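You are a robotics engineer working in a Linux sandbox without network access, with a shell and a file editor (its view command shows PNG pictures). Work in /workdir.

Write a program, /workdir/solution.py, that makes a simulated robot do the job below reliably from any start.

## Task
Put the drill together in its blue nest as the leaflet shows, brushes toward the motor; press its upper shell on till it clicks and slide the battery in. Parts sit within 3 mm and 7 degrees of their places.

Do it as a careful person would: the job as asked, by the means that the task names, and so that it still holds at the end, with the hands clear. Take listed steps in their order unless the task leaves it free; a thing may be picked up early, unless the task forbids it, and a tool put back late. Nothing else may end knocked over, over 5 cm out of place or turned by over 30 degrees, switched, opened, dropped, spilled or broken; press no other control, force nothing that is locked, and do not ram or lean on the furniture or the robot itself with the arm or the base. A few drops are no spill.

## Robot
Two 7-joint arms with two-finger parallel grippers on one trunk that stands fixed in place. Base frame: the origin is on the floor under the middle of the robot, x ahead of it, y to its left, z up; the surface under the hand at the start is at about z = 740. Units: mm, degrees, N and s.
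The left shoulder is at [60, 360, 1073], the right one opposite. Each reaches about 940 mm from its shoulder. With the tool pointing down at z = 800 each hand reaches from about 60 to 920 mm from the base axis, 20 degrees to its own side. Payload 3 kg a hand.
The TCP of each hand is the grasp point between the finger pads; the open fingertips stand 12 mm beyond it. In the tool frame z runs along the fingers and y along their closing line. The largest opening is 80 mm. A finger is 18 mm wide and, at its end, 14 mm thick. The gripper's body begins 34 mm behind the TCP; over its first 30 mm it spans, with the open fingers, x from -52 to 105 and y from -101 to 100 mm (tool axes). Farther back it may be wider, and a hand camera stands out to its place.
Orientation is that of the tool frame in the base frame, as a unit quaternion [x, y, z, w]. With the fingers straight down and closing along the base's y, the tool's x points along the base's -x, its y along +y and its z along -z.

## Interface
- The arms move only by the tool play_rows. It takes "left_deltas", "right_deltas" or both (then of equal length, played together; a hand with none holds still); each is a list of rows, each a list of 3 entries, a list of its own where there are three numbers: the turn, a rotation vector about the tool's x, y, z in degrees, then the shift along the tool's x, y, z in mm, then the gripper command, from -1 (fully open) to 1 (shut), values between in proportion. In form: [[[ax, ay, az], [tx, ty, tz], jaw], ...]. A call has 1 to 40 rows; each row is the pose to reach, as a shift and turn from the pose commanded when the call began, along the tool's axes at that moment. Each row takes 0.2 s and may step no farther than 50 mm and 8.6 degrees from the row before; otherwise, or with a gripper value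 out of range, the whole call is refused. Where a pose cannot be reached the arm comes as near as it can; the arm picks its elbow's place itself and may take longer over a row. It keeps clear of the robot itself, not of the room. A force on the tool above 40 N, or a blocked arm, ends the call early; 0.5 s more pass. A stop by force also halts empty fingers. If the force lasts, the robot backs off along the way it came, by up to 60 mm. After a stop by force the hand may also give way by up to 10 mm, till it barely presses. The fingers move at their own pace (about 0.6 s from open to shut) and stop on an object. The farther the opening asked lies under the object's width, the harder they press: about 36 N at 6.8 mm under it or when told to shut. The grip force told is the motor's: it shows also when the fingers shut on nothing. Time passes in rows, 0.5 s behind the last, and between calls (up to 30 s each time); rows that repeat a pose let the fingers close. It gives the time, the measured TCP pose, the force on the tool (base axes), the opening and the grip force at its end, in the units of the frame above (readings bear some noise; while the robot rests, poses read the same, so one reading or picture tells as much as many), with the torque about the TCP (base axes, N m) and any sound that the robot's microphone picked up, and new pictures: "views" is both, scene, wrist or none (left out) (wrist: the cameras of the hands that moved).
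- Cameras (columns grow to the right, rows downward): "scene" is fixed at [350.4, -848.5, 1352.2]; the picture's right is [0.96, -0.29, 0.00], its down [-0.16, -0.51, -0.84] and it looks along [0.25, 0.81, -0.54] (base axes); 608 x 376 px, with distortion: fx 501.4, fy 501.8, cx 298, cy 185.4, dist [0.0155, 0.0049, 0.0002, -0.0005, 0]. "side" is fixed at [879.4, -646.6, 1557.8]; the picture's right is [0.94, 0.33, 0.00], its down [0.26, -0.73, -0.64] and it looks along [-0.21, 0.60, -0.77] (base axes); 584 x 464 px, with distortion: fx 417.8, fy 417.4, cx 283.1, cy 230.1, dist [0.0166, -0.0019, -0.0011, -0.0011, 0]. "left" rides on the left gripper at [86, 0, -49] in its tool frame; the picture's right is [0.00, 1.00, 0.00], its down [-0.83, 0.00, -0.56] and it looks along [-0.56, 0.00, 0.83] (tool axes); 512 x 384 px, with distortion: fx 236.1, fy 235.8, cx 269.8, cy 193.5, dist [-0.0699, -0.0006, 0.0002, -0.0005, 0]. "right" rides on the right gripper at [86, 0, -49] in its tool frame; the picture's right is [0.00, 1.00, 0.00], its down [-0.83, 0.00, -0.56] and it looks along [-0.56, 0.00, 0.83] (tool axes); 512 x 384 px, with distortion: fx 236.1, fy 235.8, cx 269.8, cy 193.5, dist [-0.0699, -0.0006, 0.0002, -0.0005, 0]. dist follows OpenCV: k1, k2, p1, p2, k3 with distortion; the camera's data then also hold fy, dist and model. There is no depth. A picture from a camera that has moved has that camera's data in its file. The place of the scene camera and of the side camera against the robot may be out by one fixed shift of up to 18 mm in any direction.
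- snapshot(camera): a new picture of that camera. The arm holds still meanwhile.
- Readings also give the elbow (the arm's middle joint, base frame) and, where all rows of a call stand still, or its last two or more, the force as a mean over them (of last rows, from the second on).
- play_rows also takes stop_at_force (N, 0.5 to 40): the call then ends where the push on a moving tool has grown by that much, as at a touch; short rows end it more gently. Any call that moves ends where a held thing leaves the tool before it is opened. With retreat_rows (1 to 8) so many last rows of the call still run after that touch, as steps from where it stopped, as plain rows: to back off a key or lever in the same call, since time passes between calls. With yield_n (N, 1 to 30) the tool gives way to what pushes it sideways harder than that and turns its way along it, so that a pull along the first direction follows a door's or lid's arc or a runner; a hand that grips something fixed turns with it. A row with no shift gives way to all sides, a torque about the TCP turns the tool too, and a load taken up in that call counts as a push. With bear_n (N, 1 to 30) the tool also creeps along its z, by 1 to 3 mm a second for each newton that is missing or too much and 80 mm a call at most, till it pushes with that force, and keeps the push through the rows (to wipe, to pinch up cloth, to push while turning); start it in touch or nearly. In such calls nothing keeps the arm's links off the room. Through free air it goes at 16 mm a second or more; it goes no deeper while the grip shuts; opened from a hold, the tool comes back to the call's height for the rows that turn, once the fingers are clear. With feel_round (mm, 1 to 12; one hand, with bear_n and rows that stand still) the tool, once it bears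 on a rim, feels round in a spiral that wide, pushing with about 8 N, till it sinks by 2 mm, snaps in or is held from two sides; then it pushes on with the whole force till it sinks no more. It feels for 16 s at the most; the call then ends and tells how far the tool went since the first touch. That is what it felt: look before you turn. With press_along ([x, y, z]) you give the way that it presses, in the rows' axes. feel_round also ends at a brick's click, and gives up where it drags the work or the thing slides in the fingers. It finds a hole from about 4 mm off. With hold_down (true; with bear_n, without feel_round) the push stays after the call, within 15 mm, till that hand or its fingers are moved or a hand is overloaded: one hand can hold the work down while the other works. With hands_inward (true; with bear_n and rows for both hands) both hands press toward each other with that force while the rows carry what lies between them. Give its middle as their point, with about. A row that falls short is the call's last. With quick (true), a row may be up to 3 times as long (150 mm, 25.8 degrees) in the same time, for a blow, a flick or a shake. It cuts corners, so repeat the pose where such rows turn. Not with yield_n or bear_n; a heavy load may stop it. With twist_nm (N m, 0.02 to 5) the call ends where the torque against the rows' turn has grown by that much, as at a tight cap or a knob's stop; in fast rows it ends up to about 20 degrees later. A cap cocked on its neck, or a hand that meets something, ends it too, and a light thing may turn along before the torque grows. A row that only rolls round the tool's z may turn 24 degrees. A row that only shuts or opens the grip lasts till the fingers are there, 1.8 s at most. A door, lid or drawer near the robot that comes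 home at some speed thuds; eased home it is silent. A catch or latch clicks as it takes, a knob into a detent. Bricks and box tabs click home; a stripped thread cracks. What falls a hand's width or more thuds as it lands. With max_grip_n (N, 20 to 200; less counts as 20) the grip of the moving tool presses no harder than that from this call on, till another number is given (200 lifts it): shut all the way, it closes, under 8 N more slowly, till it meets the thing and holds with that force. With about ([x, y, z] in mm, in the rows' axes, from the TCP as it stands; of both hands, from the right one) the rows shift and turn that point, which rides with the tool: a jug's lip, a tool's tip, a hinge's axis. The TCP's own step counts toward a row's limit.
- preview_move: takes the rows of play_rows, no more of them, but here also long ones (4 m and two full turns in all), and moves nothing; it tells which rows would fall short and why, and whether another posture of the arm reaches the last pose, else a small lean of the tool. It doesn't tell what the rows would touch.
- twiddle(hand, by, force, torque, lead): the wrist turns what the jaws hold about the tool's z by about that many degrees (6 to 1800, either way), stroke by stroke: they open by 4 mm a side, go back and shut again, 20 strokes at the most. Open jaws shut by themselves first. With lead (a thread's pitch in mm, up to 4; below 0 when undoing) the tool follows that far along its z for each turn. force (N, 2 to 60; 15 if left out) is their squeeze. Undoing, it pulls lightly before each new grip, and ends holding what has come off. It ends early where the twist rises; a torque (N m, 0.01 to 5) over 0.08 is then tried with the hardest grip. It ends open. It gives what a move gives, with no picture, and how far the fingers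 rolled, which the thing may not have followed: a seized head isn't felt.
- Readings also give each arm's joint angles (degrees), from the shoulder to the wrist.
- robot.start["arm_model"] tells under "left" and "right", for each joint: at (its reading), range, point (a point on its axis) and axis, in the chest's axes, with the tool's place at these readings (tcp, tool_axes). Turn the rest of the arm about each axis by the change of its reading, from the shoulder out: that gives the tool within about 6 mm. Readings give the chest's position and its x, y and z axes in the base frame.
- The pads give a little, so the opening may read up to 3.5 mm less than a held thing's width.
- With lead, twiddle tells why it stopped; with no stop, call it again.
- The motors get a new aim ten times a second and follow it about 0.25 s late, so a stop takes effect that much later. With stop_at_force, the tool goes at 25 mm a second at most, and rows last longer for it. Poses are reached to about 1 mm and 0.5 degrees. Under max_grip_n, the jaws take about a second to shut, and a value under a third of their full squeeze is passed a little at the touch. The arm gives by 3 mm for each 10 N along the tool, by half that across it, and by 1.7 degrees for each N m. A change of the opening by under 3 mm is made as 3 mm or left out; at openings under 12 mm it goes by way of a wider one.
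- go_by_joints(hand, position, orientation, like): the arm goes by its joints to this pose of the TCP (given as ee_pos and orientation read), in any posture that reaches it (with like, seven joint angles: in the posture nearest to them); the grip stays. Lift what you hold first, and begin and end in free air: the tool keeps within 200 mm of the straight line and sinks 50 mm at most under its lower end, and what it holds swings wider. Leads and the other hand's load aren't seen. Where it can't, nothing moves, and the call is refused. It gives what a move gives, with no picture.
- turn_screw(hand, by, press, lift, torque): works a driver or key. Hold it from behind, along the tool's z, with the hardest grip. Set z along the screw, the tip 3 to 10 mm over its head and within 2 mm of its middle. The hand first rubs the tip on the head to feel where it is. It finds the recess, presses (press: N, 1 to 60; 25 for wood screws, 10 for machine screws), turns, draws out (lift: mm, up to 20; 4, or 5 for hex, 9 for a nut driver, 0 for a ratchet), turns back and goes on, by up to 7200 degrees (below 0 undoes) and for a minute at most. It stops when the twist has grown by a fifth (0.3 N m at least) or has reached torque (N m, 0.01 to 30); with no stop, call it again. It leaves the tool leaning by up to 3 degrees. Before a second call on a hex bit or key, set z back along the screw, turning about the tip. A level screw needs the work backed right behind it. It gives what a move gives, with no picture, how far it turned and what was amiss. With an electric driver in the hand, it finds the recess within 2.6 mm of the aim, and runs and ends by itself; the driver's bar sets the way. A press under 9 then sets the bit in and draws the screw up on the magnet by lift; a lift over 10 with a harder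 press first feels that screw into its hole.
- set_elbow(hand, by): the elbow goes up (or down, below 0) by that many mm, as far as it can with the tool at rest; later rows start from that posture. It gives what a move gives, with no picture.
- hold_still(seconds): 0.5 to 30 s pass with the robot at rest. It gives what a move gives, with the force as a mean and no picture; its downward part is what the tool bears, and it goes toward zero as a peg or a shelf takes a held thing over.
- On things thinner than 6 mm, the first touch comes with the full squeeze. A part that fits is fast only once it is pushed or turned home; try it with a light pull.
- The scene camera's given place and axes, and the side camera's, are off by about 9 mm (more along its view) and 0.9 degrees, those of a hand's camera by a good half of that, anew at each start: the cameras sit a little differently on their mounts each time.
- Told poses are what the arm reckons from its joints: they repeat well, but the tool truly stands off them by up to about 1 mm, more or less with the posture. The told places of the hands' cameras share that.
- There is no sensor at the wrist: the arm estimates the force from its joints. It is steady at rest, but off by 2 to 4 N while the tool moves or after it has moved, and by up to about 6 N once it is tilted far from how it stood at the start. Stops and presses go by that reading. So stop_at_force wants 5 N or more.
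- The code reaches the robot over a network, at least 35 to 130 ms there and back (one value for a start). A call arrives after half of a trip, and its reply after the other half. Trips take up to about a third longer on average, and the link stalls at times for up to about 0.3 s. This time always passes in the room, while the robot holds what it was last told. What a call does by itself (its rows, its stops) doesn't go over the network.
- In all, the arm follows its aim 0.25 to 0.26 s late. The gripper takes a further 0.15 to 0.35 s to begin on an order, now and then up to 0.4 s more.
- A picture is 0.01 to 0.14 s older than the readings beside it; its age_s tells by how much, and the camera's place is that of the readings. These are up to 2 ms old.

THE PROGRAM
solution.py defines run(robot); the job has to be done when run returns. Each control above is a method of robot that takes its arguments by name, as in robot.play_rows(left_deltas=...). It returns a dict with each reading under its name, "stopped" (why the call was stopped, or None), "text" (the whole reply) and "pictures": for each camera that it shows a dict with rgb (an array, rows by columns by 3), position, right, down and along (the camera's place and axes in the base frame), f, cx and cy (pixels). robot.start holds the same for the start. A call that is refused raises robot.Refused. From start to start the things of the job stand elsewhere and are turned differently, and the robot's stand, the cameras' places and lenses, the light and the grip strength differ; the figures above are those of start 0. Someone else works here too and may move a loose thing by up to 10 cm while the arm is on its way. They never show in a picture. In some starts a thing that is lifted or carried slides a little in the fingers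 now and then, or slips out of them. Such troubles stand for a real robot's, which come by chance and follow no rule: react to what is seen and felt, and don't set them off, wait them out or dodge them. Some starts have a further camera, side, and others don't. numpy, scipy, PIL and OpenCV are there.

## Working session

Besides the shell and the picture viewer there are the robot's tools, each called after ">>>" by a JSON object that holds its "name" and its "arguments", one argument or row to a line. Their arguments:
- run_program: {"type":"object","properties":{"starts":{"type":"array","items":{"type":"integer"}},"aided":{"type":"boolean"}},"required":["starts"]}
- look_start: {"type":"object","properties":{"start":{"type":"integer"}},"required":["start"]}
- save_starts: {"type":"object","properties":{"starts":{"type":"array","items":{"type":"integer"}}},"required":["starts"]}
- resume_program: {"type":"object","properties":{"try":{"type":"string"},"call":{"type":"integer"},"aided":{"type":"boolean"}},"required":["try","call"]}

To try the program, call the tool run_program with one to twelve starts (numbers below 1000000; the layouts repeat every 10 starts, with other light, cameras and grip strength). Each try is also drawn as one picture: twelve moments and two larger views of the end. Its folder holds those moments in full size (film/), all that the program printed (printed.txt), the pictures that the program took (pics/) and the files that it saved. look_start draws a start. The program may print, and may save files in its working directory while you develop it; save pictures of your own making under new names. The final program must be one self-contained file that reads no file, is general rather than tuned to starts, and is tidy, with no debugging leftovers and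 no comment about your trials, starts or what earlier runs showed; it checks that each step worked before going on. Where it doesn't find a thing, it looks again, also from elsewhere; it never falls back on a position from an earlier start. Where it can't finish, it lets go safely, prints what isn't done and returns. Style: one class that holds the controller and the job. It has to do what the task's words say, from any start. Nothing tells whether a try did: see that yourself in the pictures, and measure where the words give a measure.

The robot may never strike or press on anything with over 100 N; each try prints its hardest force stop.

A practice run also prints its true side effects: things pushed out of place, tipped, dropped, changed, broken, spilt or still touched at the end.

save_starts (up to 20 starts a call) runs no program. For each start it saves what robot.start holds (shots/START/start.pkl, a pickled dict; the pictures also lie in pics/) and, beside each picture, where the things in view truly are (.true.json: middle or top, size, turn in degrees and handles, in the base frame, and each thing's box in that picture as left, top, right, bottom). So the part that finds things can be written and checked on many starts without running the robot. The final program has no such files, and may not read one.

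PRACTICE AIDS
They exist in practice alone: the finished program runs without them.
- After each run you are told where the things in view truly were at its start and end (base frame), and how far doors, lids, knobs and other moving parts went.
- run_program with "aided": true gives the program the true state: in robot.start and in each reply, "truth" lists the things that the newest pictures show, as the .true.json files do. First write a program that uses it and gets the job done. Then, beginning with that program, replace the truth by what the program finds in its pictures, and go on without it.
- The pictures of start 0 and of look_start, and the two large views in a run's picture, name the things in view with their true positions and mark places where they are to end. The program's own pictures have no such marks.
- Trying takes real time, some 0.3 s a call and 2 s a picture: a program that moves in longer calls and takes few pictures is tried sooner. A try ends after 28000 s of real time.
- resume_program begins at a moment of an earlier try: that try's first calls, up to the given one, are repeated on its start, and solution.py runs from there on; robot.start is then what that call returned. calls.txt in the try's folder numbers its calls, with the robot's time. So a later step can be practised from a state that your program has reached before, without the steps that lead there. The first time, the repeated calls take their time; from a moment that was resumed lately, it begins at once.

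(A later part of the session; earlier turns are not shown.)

```bash
cd /workdir && wc -l src/*.py dev/*.py && cat src/a_geom.py src/b_models.py
```

```text
   200 src/a_geom.py
   195 src/b_models.py
   179 src/c_vision.py
   218 src/d_search.py
   511 src/e_job.py
    54 dev/ba.py
    26 dev/base.py
    30 dev/base2.py
     7 dev/build.py
    45 dev/cam.py
    41 dev/collect8.py
     7 dev/crop.py
    64 dev/edge.py
    85 dev/fitparts.py
    23 dev/leaf.py
    53 dev/lib.py
     9 dev/log.py
    50 dev/models0.py
    25 dev/rv.py
    24 dev/sheet.py
    17 dev/t1.py
    19 dev/t10.py
    19 dev/t11.py
    29 dev/t12.py
    12 dev/t13.py
    19 dev/t14.py
    13 dev/t15.py
     8 dev/t16.py
    19 dev/t17.py
     4 dev/t18.py
     7 dev/t19.py
    37 dev/t2.py
    20 dev/t20.py
    25 dev/t3.py
    58 dev/t4.py
    14 dev/t5.py
    22 dev/t6.py
    11 dev/t7.py
    15 dev/t8.py
    30 dev/t9.py
     4 dev/tiles.py
    76 dev/wrap.py
  2324 total
"""Assemble the cordless drill in its nest.

Every part is a small model of convex solids. The hand cameras find the parts by
fitting these models to their pictures; the same models serve to plan free grips.
Lengths are in mm, angles in degrees, poses are 4 x 4 matrices.
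"""
from itertools import product
from types import SimpleNamespace as Record

import cv2
import numpy as np
from scipy.spatial import ConvexHull
from scipy.spatial.transform import Rotation

TABLE = 740.0


# ---------------------------------------------------------------- poses

def pose(position=(0, 0, 0), yaw=0.0, tilt=0.0, roll=0.0):
    frame = np.eye(4)
    frame[:3, :3] = Rotation.from_euler("ZYX", [yaw, tilt, roll], degrees=True).as_matrix()
    frame[:3, 3] = position
    return frame


def nudge(step):
    """The pose of a shift and a rotation vector, given as six numbers."""
    frame = np.eye(4)
    frame[:3, :3] = Rotation.from_rotvec(np.array(step[3:], float), degrees=True).as_matrix()
    frame[:3, 3] = step[:3]
    return frame


def raised(frame, height):
    return pose((0, 0, height)) @ frame


def six(frame):
    return np.r_[frame[:3, 3], Rotation.from_matrix(frame[:3, :3]).as_rotvec(degrees=True)]


def inverse(frame):
    return np.linalg.inv(frame)


def apply(frame, points):
    return np.asarray(points) @ frame[:3, :3].T + frame[:3, 3]


def heading(frame):
    return np.degrees(np.arctan2(frame[1, 0], frame[0, 0]))


def wrap(angle):
    return (angle + 180) % 360 - 180


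def length(vectors):
    return np.linalg.norm(vectors, axis=-1)


def unit(vectors):
    return vectors / (length(vectors)[..., None] + 1e-9)


def dot(a, b):
    return (a * b).sum(-1)


# ---------------------------------------------------------------- solids

def span(limits):
    return (-limits, limits) if np.isscalar(limits) else limits


def block(material, x, y, z, bevel=0.0, foot=0.0, corner=0.0):
    """A box with bevelled top and foot edges; with a corner radius they are rounded instead."""
    (x0, x1), (y0, y1), (z0, z1) = sorted(span(x)), sorted(span(y)), z
    arc = np.linspace(0, np.pi / 2, 5 if corner else 2)
    levels = [(z + way * size * (1 - np.sin(a)), size * (1 - np.cos(a)))
              for z, way, size in ((z0, 1, foot), (z1, -1, bevel)) for a in (arc if size else arc[:1])]
    points = []
    for (height, inset), (cx, sx), (cy, sy) in product(levels, ((x0, -1), (x1, 1)), ((y0, -1), (y1, 1))):
        radius = max(corner - inset, 0)
        for a in arc if corner else arc[:1]:
            points.append([cx - sx * (inset + radius - radius * np.cos(a)),
                           cy - sy * (inset + radius - radius * np.sin(a)), height])
    return material, np.array(points, float)


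def drum(material, frame, *profile):
    """A body turned about the x axis of the frame, from (x, radius) pairs."""
    turns = np.arange(24) * np.pi / 12
    points = [[x, r * np.cos(a), r * np.sin(a)] for x, r in profile for a in turns]
    return material, apply(frame, points)


def placed(frame, solids):
    return [(material, apply(frame, points)) for material, points in solids]


def face_samples(triangles, step):
    """Evenly strewn points on triangles, and the triangle of each."""
    areas = length(np.cross(triangles[:, 1] - triangles[:, 0], triangles[:, 2] - triangles[:, 0])) / 2
    count = max(4, int(areas.sum() / step ** 2))
    order = np.arange(count) + 0.5
    owner = np.searchsorted(np.cumsum(areas), order / count * areas.sum())
    a, b = np.sqrt(order * 0.7548777 % 1), order * 0.5698403 % 1
    shares = np.stack([1 - a, a * (1 - b), a * b], 1)
    return (triangles[owner] * shares[..., None]).sum(1), owner, areas.sum() / count


def shape(solids, step=1.5):
    """Planes, edge samples and face samples of a union of convex solids."""
    planes, spheres, edges, faces = [], [], [], []
    for material, points in solids:
        hull = ConvexHull(points)
        centre = (points.min(0) + points.max(0)) / 2
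        spheres.append([*centre, length(points - centre).max()])
        planes.append(np.unique(hull.equations.round(5) + 0.0, axis=0))
        normals = hull.equations[:, :3]
        for i, k in product(range(len(normals)), range(3)):
            j = hull.neighbors[i, k]
            a, b = points[np.delete(hull.simplices[i], k)]
            size = length(b - a)
            if j > i and normals[i] @ normals[j] < 0.9999 and size > 0.4 * step:
                count = max(1, round(size / step))
                edges += [np.r_[a + (b - a) * (n + 0.5) / count, (b - a) / size, normals[i], normals[j], size / count]
                          for n in range(count)]
        spots, owner, area = face_samples(points[hull.simplices], 1.4 * step)
        faces.append(np.c_[spots, normals[owner], np.full((len(spots), 2), [area, MATERIAL[material]])])
    corners = np.concatenate([points for _, points in solids])
    counts = np.array([len(p) for p in planes])
    body = Record(planes=np.concatenate(planes), count=counts, first=np.cumsum(counts) - counts,
                  spheres=np.array(spheres), solids=[points for _, points in solids],
                  material=np.array([MATERIAL[material] for material, _ in solids]),
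                  corners=corners[ConvexHull(corners).vertices], low=corners.min(0), high=corners.max(0),
                  templates={})
    body.middle = (body.low + body.high) / 2
    body.radius = length(corners - body.middle).max()
    edges, faces = np.array(edges), np.concatenate(faces)
    body.edges = edges[clearance(body, edges[:, :3]) > -0.02]
    body.faces = faces[clearance(body, faces[:, :3] + 0.02 * faces[:, 3:6]) > 0]
    body.points = np.r_[body.edges[:, :3], body.faces[:, :3]]
    return body


def clearance(body, points):
    """How far points (in its frame) lie outside a shape, at least; negative inside."""
    heights = points @ body.planes[:, :3].T + body.planes[:, 3]
    return np.maximum.reduceat(heights, body.first, axis=1).min(1)


def thing(body, frame):
    return Record(shape=body, pose=frame)


def middle(item):
    return apply(item.pose, item.shape.middle)


def distance(item, others, most):
    """How far a thing stays from others, at least; no more than most is told."""
    back = inverse(item.pose)
    for other in others:
        if clearance(item.shape, apply(back, middle(other)[None])).item() < other.shape.radius + most:
            most = min(most, clearance(item.shape, apply(back @ other.pose, other.shape.points)).min())
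    return most


def cast(scene, eye, targets):
    """First hits of the rays from eye to targets: share of the way, material and normal."""
    rays = targets - eye
    ways = unit(rays)
    share = np.full(len(rays), np.inf)
    material, normal = np.full(len(rays), -1), np.zeros_like(rays)
    for item in scene:
        body, turn = item.shape, item.pose[:3, :3]
        origin = (eye - item.pose[:3, 3]) @ turn
        spheres = body.spheres[:, :3] - origin
        least = np.sqrt(np.maximum(dot(spheres, spheres) - body.spheres[:, 3] ** 2, 0))
        ray, solid = np.nonzero(ways @ (turn @ spheres.T) >= np.where(least > 0, least, -np.inf))
        if not len(ray):
            continue
        counts = body.count[solid]
        first = np.cumsum(counts) - counts
        plane = np.arange(counts.sum()) + np.repeat(body.first[solid] - first, counts)
        slope = np.einsum("ij,ij->i", np.repeat((rays @ turn)[ray], counts, 0), body.planes[plane, :3])
        meet = -(body.planes[:, :3] @ origin + body.planes[:, 3])[plane] / np.where(slope == 0, 1e-9, slope)
        entries = np.where(slope < 0, meet, -1)
        enter = np.maximum.reduceat(entries, first)
        face = np.maximum.reduceat(plane * (entries == np.repeat(enter, counts)), first)
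        hits = np.flatnonzero((enter > 0) & (enter < share[ray])
                              & (enter < np.minimum.reduceat(np.where(slope < 0, 1e9, meet), first)))
        hits = hits[np.argsort(-enter[hits])]
        share[ray[hits]], material[ray[hits]] = enter[hits], body.material[solid[hits]]
        normal[ray[hits]] = body.planes[face[hits], :3] @ turn.T
    return share, material, normal


# ---------------------------------------------------------------- models

# Colour of each material against the table's, and how much darker its upright faces are.
PALETTE = {
    "table": (0.94, 0.94, 0.94, 0.2), "paper": (1.12, 1.12, 1.1, 0.1), "plate": (0.4, 0.5, 0.65, 0.2),
    "rim": (0.62, 0.55, 0.76, 0.6), "floor": (0.3, 0.26, 0.36, 0.2), "purple": (0.74, 0.66, 0.88, 0.35),
    "black": (0.3, 0.3, 0.3, 0.3), "steel": (0.78, 0.78, 0.78, 0.33), "grey": (0.8, 0.8, 0.83, 0.4),
    "white": (1.2, 1.2, 1.2, 0.4), "cream": (1.1, 1.08, 1.02, 0.4), "brown": (0.4, 0.34, 0.27, 0.2),
    "lens": (1.05, 1.0, 0.75, 0.2), "yellow": (1.1, 0.95, 0.34, 0.4), "brass": (0.8, 0.64, 0.31, 0.25),
    "gold": (0.83, 0.68, 0.37, 0.25), "orange": (1.1, 0.76, 0.33, 0.35), "copper": (0.67, 0.34, 0.14, 0.25),
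    "red": (0.95, 0.31, 0.28, 0.4), "green": (0.34, 0.58, 0.39, 0.4), "blue": (0.38, 0.47, 0.78, 0.35),
}
MATERIAL = {name: index for index, name in enumerate(PALETTE)}
COLOURS = np.array(list(PALETTE.values()))

# The shell's frame lies on the table under the middle of the barrel, x toward the filter.
HANDLE = pose((4, 0, 0), 10)
RIM = 30.0
SIDES = (-1, 1)


def wall(x, y, top=RIM):
    return [block("rim", x, y, (9, top))]


def pocket(x, y, a, b, top):
    return [solid for s in SIDES for solid in
            wall((x + s * a, x + s * (a - 1.1)), (y - b, y + b), top)
            + wall((x - a + 1.1, x + a - 1.1), (y + s * b, y + s * (b - 1.1)), top)]


def bend(x, y, first, last):
    return [("rim", np.array([(x + r * np.cos(a), y + r * np.sin(a), z) for r, n in ((7, 5), (4, 2))
                              for a in np.radians(np.linspace(first, last, n)) for z in (12, RIM)]))]


def notched(*stations):
    """Stretches of wall between stations with their heights: full and notched by turns."""
    return [(pair, 19.2 if i % 2 else RIM) for i, pair in enumerate(zip(stations, stations[1:]))]


def lower_shell():
    barrel = [block("floor", 68, 25, (6, 9))] + wall((67.9, 70.9), 21) + wall((36, 63.9), (-28, -25))
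    barrel += pocket(61.8, 0, 5.5, 17.5, 26.6)
    for x, top in notched(-63.9, -50, -32, 63.9):
        barrel += wall(x, (25, 28), top)
    for x, top in notched(-63.9, -59, -43, -19):
        barrel += wall(x, (-28, -25), top)
    handle = [block("floor", 22, (-149, -20), (6, 9.05))]
    for y, top in notched(-30, -32.4, -42.4, -52.4, -64.4, -144.2):
        handle += wall((-25, -22), y, top)
    for y, top in notched(-38, -127.8, -143):
        handle += wall((22, 25), y, top)
    for y, a, b in ((-58.4, 15.5, 15.5), (-81.9, 9, 9), (-97.15, 15.5, 6.76), (-109.85, 15.5, 7)):
        handle += pocket(0, y, a, b, 23.4)
    for s in SIDES:
        barrel += wall((-70.9, -67.9), (16.5 * s, 21 * s)) + pocket(40.9, 15.5 * s, 8.5, 8, 25.4)
        barrel += bend(63.9, 21 * s, 0, 90 * s) + bend(-63.9, 21 * s, 180, 180 - 90 * s)
        for x, y in ((-20.6, 22.85), (-2.6, 20.3), (23.4, 20.3)):
            barrel += wall((x - 1.6, x + 1.6), (y * s, 25 * s), RIM - 0.05)
        handle += bend(18 * s, -144.2, 90 * s - 90, 3 * s - 90)
    body = shape(barrel + placed(HANDLE, handle), 3)
    body.edges = body.edges[(body.edges[:, [8, 11]].max(1) > 0.9) & (body.edges[:, 2] > 15)]
    return body


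def upper_shell():
    vents = [block("black", (x - 1.1, x + 1.1), 11.8, (20, 24.1)) for x in (36, 42, 48, 54)]
    handle = [block("purple", 24.9, (-151, 0), (0, 23.98), 11.3, corner=7),
              block("black", 10.9, (-137.9, -49.4), (20, 24.1), corner=10.8)]
    return [block("purple", 70.8, 27.9, (0, 24), 11.3, corner=7),
            block("black", (-52, -2.1), 9.9, (20, 24.1))] + vents + placed(HANDLE, handle)


def wall_part(material, half, outer):
    """A part whose flanges straddle the shell's wall; its y points out of the shell."""
    return [block(material, half, (-4.35, outer), (0.4, 21), 1.3)] + [
        block(material, half + 2.9, (1.95 * s, 4.3 * s), (0.4, 9.6)) for s in SIDES]


def motor():
    axis = pose((0, 0, 18.1))
    return [drum("steel", axis, (-21.3, 16.8), (-20.3, 17.8), (19.9, 17.8), (20.9, 16.8)),
            drum("black", axis, (-9.1, 17.9), (8.7, 17.9)), drum("steel", axis, (-23.7, 3.7), (-19, 3.7)),
            drum("copper", axis, (19, 14.9), (21, 14.9)), drum("copper", axis, (20, 6.6), (35.3, 6.6)),
            drum("steel", axis, (36.5, 8.3), (43.8, 8.3))]


def gear_unit():
    axis = pose((0, 0, 20.7))
    return [drum("steel", axis, (13.9, 17.1), (18, 20.6), (59.9, 20.6), (60.9, 19.6)),
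            drum("steel", axis, (-5, 16.1), (18, 16.1)), drum("black", axis, (55, 5.5), (61, 5.5)),
            drum("black", axis, (-20.1, 19.1), (-19.1, 20.1), (1, 20.1), (2, 19.1)),
            drum("black", axis, (-25, 15), (-15, 15)),
            drum("black", axis, (-52.8, 15.7), (-49.8, 18.7), (-21.8, 18.7)),
            drum("steel", axis, (-56, 9), (-52.3, 14)), drum("steel", axis, (-62.6, 3), (-55, 4))]


def kind(name, solids, seats, grips, symmetry=360, entry=(0, 0, 0)):
    """A sort of part. A grip is (x, y, z of the TCP, closing direction, width, weight against it).

    Entry is where, from its seat, the way down in the hand ends.
    """
    body = shape(solids)
    if body.radius > 40:
        body = shape(solids, 3)
    return Record(name=name, shape=body, seats=seats, grips=grips, symmetry=symmetry, entry=pose(entry))


def kinds():
    """The parts in the leaflet's order; seats are poses in the shell's frame."""
    upright = pose(tilt=-90)
    return [
        kind("brush holder",
             [block("brass", 6, 5.5, (0, 24), 0.6, 1), block("black", 2.8, (0, 7.7), (8.3, 15.9)),
              block("black", 2.9, (-0.9, 5.1), (20, 24.1))],
             [pose((40.9, 15.5 * s, 18), 90 + 90 * s) for s in SIDES],
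             [(0, 0, 25.5, 0, 12, 0), (0, 0, 28.5, 90, 11, 3)]),
        kind("dust filter",
             [block("cream", 3.5, 15, (0, 26), 0.8, 1)]
             + [block("brown", 3.55, (y - 1.85, y + 1.85), (4.2, 21.8)) for y in range(-10, 11, 5)],
             [pose((61.8, 0, 17))], [(0, 0, 26, 90, 30, 0), (0, 0, 29.5, 0, 7, 1)], 180),
        kind("reversing lever", wall_part("yellow", 4.45, 11.3),
             [HANDLE @ pose((-23.5, -37.4, 19.2), 90)], [(0, 3.5, 23.8, 0, 9, 0), (0, 3.5, 23.8, 90, 15.6, 1)]),
        kind("work light",
             wall_part("white", 7.5, 6.4) + [drum("lens", pose((0, 0, 12), 90), (5, 4.5), (6.9, 4.5))],
             [pose((-51, -26.5, 19.2), 180)], [(0, 1, 23.8, 90, 11, 0), (0, 1, 23.8, 0, 15, 1)]),
        kind("speed slide",
             wall_part("red", 8.5, 6.4) + [block("red", (x - 0.5, x + 0.5), (5, 7), (6, 18)) for x in (-4, 0, 4)],
             [pose((-41, 26.5, 19.2))], [(0, 1, 23.8, 90, 11, 0), (0, 1, 23.8, 0, 17, 1)]),
        kind("belt clip", wall_part("steel", 7, 7.4) + [block("steel", (-29.8, 6.8), (5.6, 7.5), (7.2, 19.6))],
             [HANDLE @ pose((23.5, -135.4, 19.2), -90)], [(0, 1.5, 23.8, 90, 12, 0), (0, -4.5, 23.8, 0, 14, 3)]),
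        kind("motor", motor(), [pose((11, 0, 11.9))], [(0, 0, 27, 90, 36, 0)], entry=(0, 0, 3.7)),
        kind("gear unit", gear_unit(), [pose((-75.3, 0, 9.3))], [(-10, 0, 23.2, 90, 40, 0)]),
        kind("terminal block",
             [block("grey", 13, 4.5, (0, 30), 1, 1)]
             + [block("gold", (4.55 * s, 9.45 * s), 4.6, (12.2, 30.05)) for s in SIDES],
             [HANDLE @ pose((0, -109.85, 14.4))], [(0, 0, 29, 90, 9, 0), (0, 0, 29, 0, 26, 1)], 180),
        kind("control board",
             [block("green", 13, 4.2, (0, 32), 0.7, 1)]
             + [block(material, (2.65 * s, 9.35 * s), 4.35, z) for s in SIDES
                for material, z in (("black", (13, 24.6)), ("steel", (24.6, 29.3)))],
             [HANDLE @ pose((0, -97.15, 14))], [(0, 3.5, 29, 0, 26, 0), (0, 0, 29, 90, 8.6, 1)], 180),
        kind("capacitor",
             [drum("blue", upright, (0, 6.45), (29.4, 6.45), (30, 5.85)),
              drum("steel", upright, (28, 5.15), (30.1, 5.15))],
             [HANDLE @ pose((0, -81.9, 14.4))], [(0, 1.5, 29, 0, 13, 0)], 15),
        kind("trigger switch",
             [block("black", 12.95, 12.95, (0, 32), 0.6, 1.2), block("orange", (-28, -12), 5.55, (10.7, 21.5)),
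              block("orange", (-36.9, -27), 12.9, (8.1, 24.9))],
             [HANDLE @ pose((0, -58.4, 14))], [(0, 0, 37.6, 0, 26, 1), (0, 0, 30, 90, 26, 0)]),
        kind("upper shell", upper_shell(), [pose((0, 0, RIM))],
             [(*apply(HANDLE, (0, -85, 14.5)), 10, 50, 0), (-36, 0, 14.5, 90, 56, 3)]),
        kind("battery",
             [block("orange", 24.8, (-35.1, 0), (0, 48), 5, 5, 5.1), block("black", 16.9, (-2, 31.5), (9.2, 39.1)),
              block("black", 16.8, (-27.5, -7.9), (45, 48.1))]
             + [block("gold", (3.85 * s, 10.1 * s), (18.4, 27.7), (35, 39.2)) for s in SIDES],
             [HANDLE @ pose((0, -151.5, 6))], [(0, -17.5, 32, 0, 50, 0)], entry=(0, -35, 0.6)),
    ]


def nest_plate():
    """The blue plate with its label and chuck rest, in the shell's frame."""
    return shape([block("plate", (-143.6, 86.4), (-189.5, 43.5), (0, 6)),
                  block("paper", (-126.9, -42.9), (-148, -123.8), (5, 6.5)),
                  block("paper", (-125.7, -111.7), 12, (5, 11))], 5)


def nest_sketch():
    """Plate and shell as they look from afar."""
    return shape([block("plate", (-143.6, 86.4), (-189.5, 43.5), (0, 6)), block("rim", 70.8, 27.9, (6, RIM))]
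                 + placed(HANDLE, [block("rim", 24.9, (-151, 0), (6, RIM - 0.05))]), 5)


def leaflet():
    """A tent card; its x runs from the foot of the printed face to the back."""
    return shape([("paper", np.array([(x, 212 * s, z) for s in SIDES
                                      for x, z in ((0, 0), (0, 7), (185, 268), (195, 0))], float))], 6)


CARD_FACE = pose((0, 0, 7), tilt=-56)


def hand_parts():
    """In the tool's frame: the gripper's body with its camera, and the finger on the side of +y."""
    body = [("white", np.array([(a * x, b * 101, z) for x, z in ((21, -34), (33, -64), (33, -115))
                                for a in SIDES for b in SIDES], float)),
            block("black", (-54, 0), 20, (-88, -43)), block("black", (0, 80), 12, (-88, -56)),
            block("black", (72, 109), 20, (-88, -44)), block("white", 46, 92, (-165, -110)),
            block("white", 70, 70, (-290, -165))]
    knuckle = np.array([(9 * s, y, z) for s in SIDES for y, z in
                        ((0, 0), (14, 0), (0, -36), (27, -22), (27, -36))], float)
    return shape(body, 8), shape([block("black", 9, (0, 14), (-6, 11.5)), ("white", knuckle)], 3)
```

```bash
cd /workdir && cat src/c_vision.py src/d_search.py
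```

```text
# ---------------------------------------------------------------- pictures

def table_colour(rgb, guess):
    """The colour of the table in a picture, or the guess if little of it shows."""
    spots = rgb[:2 * len(rgb) // 3:4, ::4].reshape(-1, 3) + 1.0
    tint, usual = np.log(spots[:, ::2] / spots[:, 1:2]), np.log(guess[::2] / guess[1])
    for radius in (0.15, 0.08, 0.05):
        plain = (length(tint - usual) < radius) & (spots[:, 1] > 70)
        if plain.mean() < 0.25:
            return guess
        usual = np.median(tint[plain], axis=0)
    return np.percentile(spots[plain, 1], 70) * np.exp([usual[0], 0, usual[1]])


def camera_pose(picture):
    axes = Rotation.from_matrix(np.array([picture["right"], picture["down"], picture["along"]]).T)
    return nudge(np.r_[picture["position"], axes.as_rotvec(degrees=True)])


def straighten(picture, white):
    """A picture without lens distortion, coloured against white, with its valid pixels."""
    rows, columns = picture["rgb"].shape[:2]
    lens = np.array([[picture["f"], 0, picture["cx"]], [0, picture.get("fy", picture["f"]), picture["cy"]], [0, 0, 1]])
    wide = lens + [[0, 0, 40], [0, 0, 24], [0, 0, 0]]
    source, _ = cv2.initUndistortRectifyMap(lens, np.array(picture.get("dist", np.zeros(5)), float), None, wide,
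                                            (columns + 80, rows + 24), cv2.CV_32FC2)
    image = cv2.remap((picture["rgb"] / white).astype(np.float32), source, None, cv2.INTER_CUBIC, None,
                      cv2.BORDER_REPLICATE)
    valid = np.pad(((source > 3) & (source < (columns - 4, rows - 4))).all(2)[1:-1, 1:-1], 1)
    return Record(image=np.maximum(image, 0), valid=valid, focal=wide[[0, 1], [0, 1]], centre=wide[:2, 2])


def project(view, points):
    local = (points - view.pose[:3, 3]) @ view.pose[:3, :3]
    return local[..., :2] / np.maximum(local[..., 2:], 1e-3) * view.focal + view.centre


def rays(view, pixels):
    return np.c_[(pixels - view.centre) / view.focal, np.ones(len(pixels))] @ view.pose[:3, :3].T


def sample(image, pixels):
    """Interpolated picture values at a two-dimensional array of pixels."""
    return cv2.remap(image, pixels.astype(np.float32), None, cv2.INTER_LINEAR, borderMode=cv2.BORDER_REPLICATE)


def flat_index(view, pixels):
    """Index of the nearest pixel; what lies outside falls on the invalid border."""
    rows, columns = view.valid.shape
    return (np.clip(pixels[..., 1] + 0.5, 0, rows - 1).astype(np.int32) * columns
            + np.clip(pixels[..., 0] + 0.5, 0, columns - 1).astype(np.int32))


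def in_frame(view, pixels):
    return view.valid.ravel()[flat_index(view, pixels)]


def shaded(material, normal):
    return COLOURS[material, :3] * (1 - COLOURS[material, 3:4] * (1 - normal[:, 2:]))


def outline(item, eye, scene, crease=0.5):
    """The edge samples of a thing that show from eye, with the colour step expected across each."""
    edges = item.shape.edges
    towards = apply(inverse(item.pose), eye) - edges[:, :3]
    one, two = dot(towards, edges[:, 6:9]) > 0, dot(towards, edges[:, 9:12]) > 0
    edges = edges[(one != two) | (one & (dot(edges[:, 6:9], edges[:, 9:12]) < crease))]
    points, along = apply(item.pose, edges[:, :3]), edges[:, 3:6] @ item.pose[:3, :3].T
    depth = length(points - eye)
    shows = cast(scene, eye, points)[0] > 1 - 0.3 / depth
    points, along, depth, size = points[shows], along[shows], depth[shows], edges[shows, 12]
    across = unit(np.cross(points - eye, along))
    (share_a, material_a, normal_a), (share_b, material_b, normal_b) = (
        cast(scene, eye, points + side * across) for side in (0.35, -0.35))
    alike = material_a == material_b
    flush = alike & (dot(normal_a, normal_b) > crease) & (
        abs(np.minimum(share_a, 9) - np.minimum(share_b, 9)) * depth < 2.5)
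    step = shaded(material_a, normal_a) - shaded(material_b, normal_b)
    step[(material_a < 0) | (material_b < 0) | (length(step) < 0.45)] = 0
    size = size * length(np.cross(unit(points - eye), along))
    return Record(points=points[~flush], across=across[~flush], step=unit(step[~flush]), size=size[~flush])


def profiles(item, view, scene, reach):
    """Edge strength along the normal of each shown edge sample, in half pixels out to reach."""
    edge = outline(item, view.pose[:3, 3], scene)
    pixels = project(view, edge.points)
    keep = in_frame(view, pixels)
    if not keep.any():
        return None
    points, pixels, step = edge.points[keep], pixels[keep], edge.step[keep]
    slopes = np.stack([project(view, points + 0.1 * axis) - pixels for axis in np.eye(3)], -1) * 10
    along = np.cross(edge.across[keep], unit(points - view.pose[:3, 3]))
    tangent = unit(dot(slopes, along[:, None]))
    normal = tangent[:, ::-1] * [1, -1]
    normal *= np.sign(dot(normal, dot(slopes, edge.across[keep][:, None])))[:, None]
    offsets = np.arange(-reach - 1, reach + 1.1, 0.5)
    line = pixels[:, None] + offsets[:, None] * normal[:, None]
    colours = sum(sample(view.image, line + k * tangent[:, None]) for k in (-1, 0, 1)) / 3
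    change = (colours[:, 2:] - colours[:, :-2]) / (colours[:, 2:] + colours[:, :-2] + 0.5).mean(2, keepdims=True)
    strength = np.where(step.any(1)[:, None], np.maximum(dot(change, step[:, None]), 0), length(change))
    gradient = (slopes * normal[..., None]).sum(1)
    return Record(points=points, gradient=gradient, strength=strength, offsets=offsets[1:-1],
                  size=edge.size[keep] * length(gradient))


def peaks(profile):
    """Offset in pixels of the best edge on each profile, and how much it is to be trusted."""
    strength, offsets = profile.strength, profile.offsets
    before, here, after = strength[:, :-2], strength[:, 1:-1], strength[:, 2:]
    merit = here * ((here >= before) & (here > after)) * np.exp(-0.5 * (offsets[1:-1] / offsets[-2]) ** 2)
    rows, best = np.arange(len(merit)), merit.argmax(1)
    a, b, c = before[rows, best], here[rows, best], after[rows, best]
    offset = offsets[1:-1][best] + 0.25 * np.clip((c - a) / np.maximum(2 * b - a - c, 1e-9), -1, 1)
    trust = np.clip((merit.max(1) - 0.02) / 0.08, 0, 1)
    return offset, trust * np.minimum(profile.size, 3) / 3


def levers(profile, frame):
    """Pixel shift of each edge sample for each of the six small motions of a frame."""
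    gradient = profile.gradient @ frame[:3, :3]
    return np.c_[gradient, np.radians(np.cross(apply(inverse(frame), profile.points), gradient))]


def solve(rows, offsets, trust, stiffness, strain, scale):
    """Robust least squares step under a prior, and its covariance."""
    step = np.zeros(rows.shape[1])
    for widen in (3, 2, 1, 1, 1):
        weight = trust / (1 + ((offsets - rows @ step) / (scale * widen)) ** 2) / 0.5 ** 2
        normal = (rows.T * weight) @ rows + np.diag(stiffness)
        step = np.linalg.solve(normal, rows.T @ (weight * offsets) - stiffness * strain)
    return step, np.linalg.inv(normal)


def refine(item, views, scene, freedom, reaches=(4, 2.5, 1.5, 1.5)):
    """Fit a thing's pose to the edges in views; freedom is the prior's spread along its own axes.

    Returns the share of its outline that lies on picture edges, and the pose's spread.
    """
    start, stiffness = item.pose, 1 / np.maximum(freedom, 1e-3) ** 2
    support, spread = 0.0, np.array(freedom, float)
    for reach in reaches:
        found = [profiles(item, view, [item] + scene + view.near, reach) for view in views]
        found = [profile for profile in found if profile]
        if not found:
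            break
        rows = np.concatenate([levers(profile, item.pose) for profile in found])
        offsets, trust = np.concatenate([peaks(profile) for profile in found], axis=1)
        step, covariance = solve(rows, offsets, trust, stiffness, six(inverse(start) @ item.pose), reach / 4)
        item.pose = item.pose @ nudge(step)
        whole = sum(np.minimum(profile.size, 3).sum() / 3 for profile in found)
        support = trust @ (abs(offsets - rows @ step) < 0.8) / whole
        spread = np.sqrt(np.diag(covariance))
    return support, spread



def calibrate(views, camera, nest, scene):
    """Fit a camera's pose on its tool together with the poses of shell and plate; returns the first."""
    shell, plate = nest
    start, stiffness = camera, 1 / np.array([5, 5, 5, 1, 1, 1, 5, 5, 0.01, 0.01, 0.01, 0.5,
                                             0.3, 0.3, 0.01, 0.01, 0.01, 0.1]) ** 2
    for reach in (10, 7, 5, 3, 2, 1.5):
        rows, edges = [], []
        for view, item in product(views, nest):
            view.pose = view.tool @ camera
            profile = profiles(item, view, nest + scene + view.near, reach)
            if profile:
                own = levers(profile, item.pose)
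                rows.append(np.c_[-levers(profile, view.pose), own, own * (item is plate)])
                edges.append(peaks(profile))
        strain = np.r_[six(inverse(start) @ camera), np.zeros(6), six(inverse(shell.pose) @ plate.pose)]
        step, _ = solve(np.concatenate(rows), *np.concatenate(edges, 1), stiffness, strain, reach / 4)
        camera = camera @ nudge(step[:6])
        shell.pose, plate.pose = shell.pose @ nudge(step[6:12]), plate.pose @ nudge(step[6:12] + step[12:])
    for view in views:
        view.pose = view.tool @ camera
    return camera

# ---------------------------------------------------------------- searching

EDGE, RING = -1, -2


def tints(colours):
    """Red and blue against green, and brightness, all as logarithms."""
    logs = np.log(colours + 0.08)
    return np.stack([logs[..., 0] - logs[..., 1], logs[..., 2] - logs[..., 1], logs.mean(-1)], -1)


def likeness(features, material):
    """How usual tints are for a material: its hue is steady, its depth and brightness less so."""
    usual = tints(COLOURS[material, :3] * (1 - COLOURS[material, 3] / 2))
    depth, hue = length(usual[:2]), np.arctan2(usual[1], usual[0])
    spread = np.array([0.035 + 0.28 * depth, 0.03 + 0.03 * depth, 0.38 if material else 0.2])
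    scaled = (features - usual.astype(np.float32)) @ (pose(yaw=np.degrees(hue))[:3, :3] / spread).astype(np.float32)
    return np.exp(-0.5 * dot(scaled, scaled)) / spread.prod()


def cover(view, items):
    """The pixels that the things hide."""
    mask = np.zeros(view.valid.shape, np.uint8)
    for item in items:
        for points in item.shape.solids:
            pixels = np.clip(project(view, apply(item.pose, points)), -5000, 5000)
            cv2.fillConvexPoly(mask, cv2.convexHull(pixels.astype(np.int32)), 1)
    return cv2.dilate(mask, np.ones((5, 5), np.uint8)) > 0


def evidence(view, hidden):
    """Maps of a picture for searching, leaving out what the hidden things cover.

    An edge is a complex number whose angle is twice that of its normal.
    """
    smooth = cv2.GaussianBlur(view.image, None, 0.6)
    features = tints(smooth)
    level = cv2.medianBlur(np.clip(features[::4, ::4, 2] * 100 + 150, 100, 180).astype(np.uint8), 15)
    features[..., 2] -= cv2.resize((level.astype(np.float32) - 150) / 100, view.valid.shape[::-1])
    dx, dy = (cv2.Sobel(np.log(smooth + 0.25), cv2.CV_32F, a, 1 - a, scale=1 / 8) for a in (1, 0))
    doubled = ((dx + 1j * dy) ** 2).sum(2)
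    size = np.sqrt(abs(doubled))
    strength = np.clip((size - 0.012) / (1.4 * cv2.blur(size, (7, 7)) + 0.015), 0, 1)
    table = likeness(features, MATERIAL["table"])
    return Record(view=view, features=features, table=table, odds={}, blurred={},
                  ground=0.85 * table + 0.05 * likeness(features, MATERIAL["plate"]) + 0.2,
                  edges=doubled / (size ** 2 + 1e-9) * strength,
                  busy=cv2.blur(np.maximum(strength, table < 1), (9, 9)),
                  free=view.valid & ~cover(view, hidden + view.near))


def odds(maps, material):
    """For each pixel, the log odds of a material against the background."""
    if material not in maps.odds:
        chance = 0.9 * likeness(maps.features, material) + 0.03 * maps.table + 0.2
        maps.odds[material] = (np.log(chance / maps.ground) / 5).astype(np.float16).ravel()
    return maps.odds[material]


def blurred(maps, blur):
    if blur not in maps.blurred:
        real, imaginary = (cv2.GaussianBlur(part * maps.free, None, blur) for part in (maps.edges.real, maps.edges.imag))
        maps.blurred[blur] = ((real + 1j * imaginary) * np.hypot(1, blur)).astype(np.complex64).ravel()
    return maps.blurred[blur]


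def spaced(rows, count, weight):
    """So many of the rows, spread by their weights (column 6), which then sum to weight."""
    chosen = rows[np.searchsorted(np.cumsum(rows[:, 6]), (np.arange(count) + 0.5) / count * rows[:, 6].sum())]
    chosen[:, 6] = weight / count
    return chosen


def template(body, towards):
    """Samples of a shape seen from a direction in its frame: edges, faces and a ring about it.

    Rows hold point, edge direction, weight and material (or EDGE or RING).
    """
    key = tuple(np.round(5 * unit(towards)))
    if key not in body.templates:
        way = unit(np.array(key))
        item, eye = thing(body, np.eye(4)), body.middle + way * (150 + 2 * body.radius)
        edge = outline(item, eye, [item], 0.8)
        lines = np.c_[edge.points, np.cross(edge.across, way), edge.size, np.full(len(edge.size), EDGE)]
        faces = body.faces[body.faces[:, 3:6] @ way > 0.1]
        faces = faces[::1 + len(faces) // 300]
        faces = faces[cast([item], eye, faces[:, :3])[0] > 0.9999]
        faces[:, 6] *= faces[:, 3:6] @ way
        side = unit(np.cross(way, [0.3, 0.2, 0.1]))
        outward = np.array([side * np.cos(a) + np.cross(way, side) * np.sin(a) for a in np.arange(16) * np.pi / 8])
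        ring = body.corners[(outward @ body.corners.T).argmax(1)] + 9 * outward
        body.templates[key] = np.concatenate([spaced(lines, 80, 0.7), spaced(faces, 48, 0.3),
                                              np.c_[ring, outward, np.full((16, 2), [0.5 / 16, RING])]])
    return body.templates[key]


def scores(maps, body, centres, turns, blur=0.5):
    """How well a shape fits a picture, for each place of its middle and each turn."""
    view = maps.view
    eye, axes = view.pose[:3, 3], view.pose[:3, :3]
    stride = 2 if blur > 1 else 1
    rows = np.array([template(body, (eye - centres.mean(0)) @ turn)[::stride] for turn in turns])
    to_camera = turns.transpose(0, 2, 1) @ axes
    local = (((centres - eye) @ axes).astype(np.float32)[:, None, None]
             + ((rows[..., :3] - body.middle) @ to_camera).astype(np.float32))
    index = flat_index(view, local[..., :2] / np.maximum(local[..., 2:], 1) * view.focal + view.centre)
    mean, along = local.mean(0), rows[..., 3:6] @ to_camera
    tangent = unit(along[..., :2] * mean[..., 2:] - mean[..., :2] * along[..., 2:])
    values = np.empty(index.shape, np.float32)
    for material in np.unique(rows[..., 7]).astype(int):
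        mine = rows[..., 7] == material
        if material == EDGE:
            values[:, mine] = -(blurred(maps, blur)[index[:, mine]] * (tangent[mine] @ [1, -1j]) ** 2).real
        elif material == RING:
            values[:, mine] = -maps.busy.ravel()[index[:, mine]]
        else:
            values[:, mine] = odds(maps, material)[index[:, mine]]
    return stride * dot(values * maps.free.ravel()[index], rows[..., 6])


def best_maps(atlas, point, count=3):
    """The pictures that show a point best."""
    around = point + 10 * np.r_[np.eye(3), -np.eye(3), np.zeros((3, 3))]
    shown = [maps.free.ravel()[flat_index(maps.view, project(maps.view, around))].mean() for maps in atlas]
    order = np.argsort([length(maps.view.pose[:3, 3] - point) + 300 * (1 - share) for maps, share in zip(atlas, shown)])
    return [atlas[i] for i in order if shown[i] > 0.4][:count]


def grid(centre, reach, pitch):
    """Points on a level grid about a centre."""
    x, y = (np.arange(-(r // pitch), r // pitch + 1) * pitch for r in np.broadcast_to(reach, 2))
    return centre + np.stack(np.broadcast_arrays(x[:, None], y, 0.0), -1).reshape(-1, 3)


def yawed(turn, angles):
    return np.array([pose(yaw=angle)[:3, :3] @ turn for angle in angles])


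def centred(body, place, turn):
    frame = np.eye(4)
    frame[:3, :3], frame[:3, 3] = turn, place - turn @ body.middle
    return frame


def candidates(body, atlas, centres, turns, pitch, count):
    """The best few (place, turn) pairs of a coarse search."""
    seen = busy = 0
    for maps in atlas:
        index = flat_index(maps.view, project(maps.view, centres))
        seen = seen + maps.free.ravel()[index]
        busy = busy + maps.free.ravel()[index] * (maps.busy.ravel()[index] > 0.1)
    centres = centres[(busy > 0) & (busy >= 0.6 * seen)]
    tiles, found = np.unique(centres // (10 * pitch), axis=0, return_inverse=True)[1].ravel(), []
    for tile in set(tiles):
        places = centres[tiles == tile]
        chosen = best_maps(atlas, places.mean(0))
        total = sum(scores(maps, body, places, turns,
                           1.5 if length(places[0] - maps.view.pose[:3, 3]) > 45 * pitch else 3) for maps in chosen)
        if chosen:
            total /= max(len(chosen), min(len(atlas), 2))
            found += [(total[i, j], places[i], turns[j]) for i, j in zip(*np.nonzero(total > 0.7 * total.max()))]
    best = []
    for _, place, turn in sorted(found, key=lambda entry: -entry[0]):
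        rivals = [other for spot, other in best if length(place - spot) < max(3 * pitch, body.radius)]
        if len(rivals) < 3 and all(np.trace(turn.T @ other) < 2.4 for other in rivals):
            best.append((place, turn))
        if len(best) == count:
            break
    return best


def polish(body, atlas, place, turn, scene, pitch=4.0, sweep=15.0):
    """Search finely near a guess and fit the edges; the thing with its score, or None."""
    chosen = best_maps(atlas, place)
    if not chosen:
        return None
    for reach, angle, blur in ((1.5 * pitch, sweep, 1.0), (0.5 * pitch, sweep / 3, 0.5)):
        places, turns = grid(place, reach, reach / 3.01), yawed(turn, np.linspace(-angle, angle, 7))
        total = sum(scores(maps, body, places, turns, blur) for maps in chosen)
        i, j = np.unravel_index(total.argmax(), total.shape)
        place, turn = places[i], turns[j]
    item, up = thing(body, centred(body, place, turn)), abs(turn[2])
    refine(item, [maps.view for maps in chosen], scene, np.r_[2 - 1.7 * up, 5 * up], (2.5, 1.5))
    item.score = sum(scores(maps, body, middle(item)[None], item.pose[None, :3, :3]).item()
                     for maps in chosen) / max(len(chosen), min(len(atlas), 2))
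    return item


def identify(body, atlas, centres, turns, scene, pitch, count=8):
    """The best match of a shape among places of its middle and turns, or None."""
    items = [polish(body, atlas, place, turn, scene, pitch)
             for place, turn in candidates(body, atlas, centres, turns, pitch, count)]
    return max(filter(None, items), key=lambda item: item.score, default=None)



def card_scores(atlas, feet, yaw):
    """How well a card's white margin stands out against what lies beyond, for places of its foot."""
    pairs = [[(2.5, y, 0), (-4, y, 0)] for y in range(-200, 201, 20)]
    pairs += [[(x, 207 * s, 0), (x, 214 * s, 0)] for x in range(5, 80, 8) for s in SIDES]
    points, total = feet[:, None, None] + apply(pose(yaw=yaw) @ CARD_FACE, pairs), 0
    for maps in atlas:
        index = flat_index(maps.view, project(maps.view, points))
        margin, beyond = np.moveaxis(maps.features[..., 2].ravel()[index], 2, 0)
        total += (np.clip(5 * (margin - beyond), -1, 1) * (margin > -0.15) * maps.free.ravel()[index].all(2)).mean(1)
    return total


def find_card(atlas, foot, reach):
    """The pose of a tent card with the middle of its foot within reach of a guess, or None."""
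    yaw = 0
    for area, sweep in (((100, 0), 12), ((6, reach), 0), ((6, 6), 3)):
        feet, yaws = grid(foot, area, 2), yaw + np.arange(-sweep, sweep + 1)
        total = np.array([card_scores(atlas, feet, angle) for angle in yaws])
        i, j = np.unravel_index(total.argmax(), total.shape)
        yaw, foot = yaws[i], feet[j]
    return pose(foot, yaw) if total.max() > 0.5 else None
```

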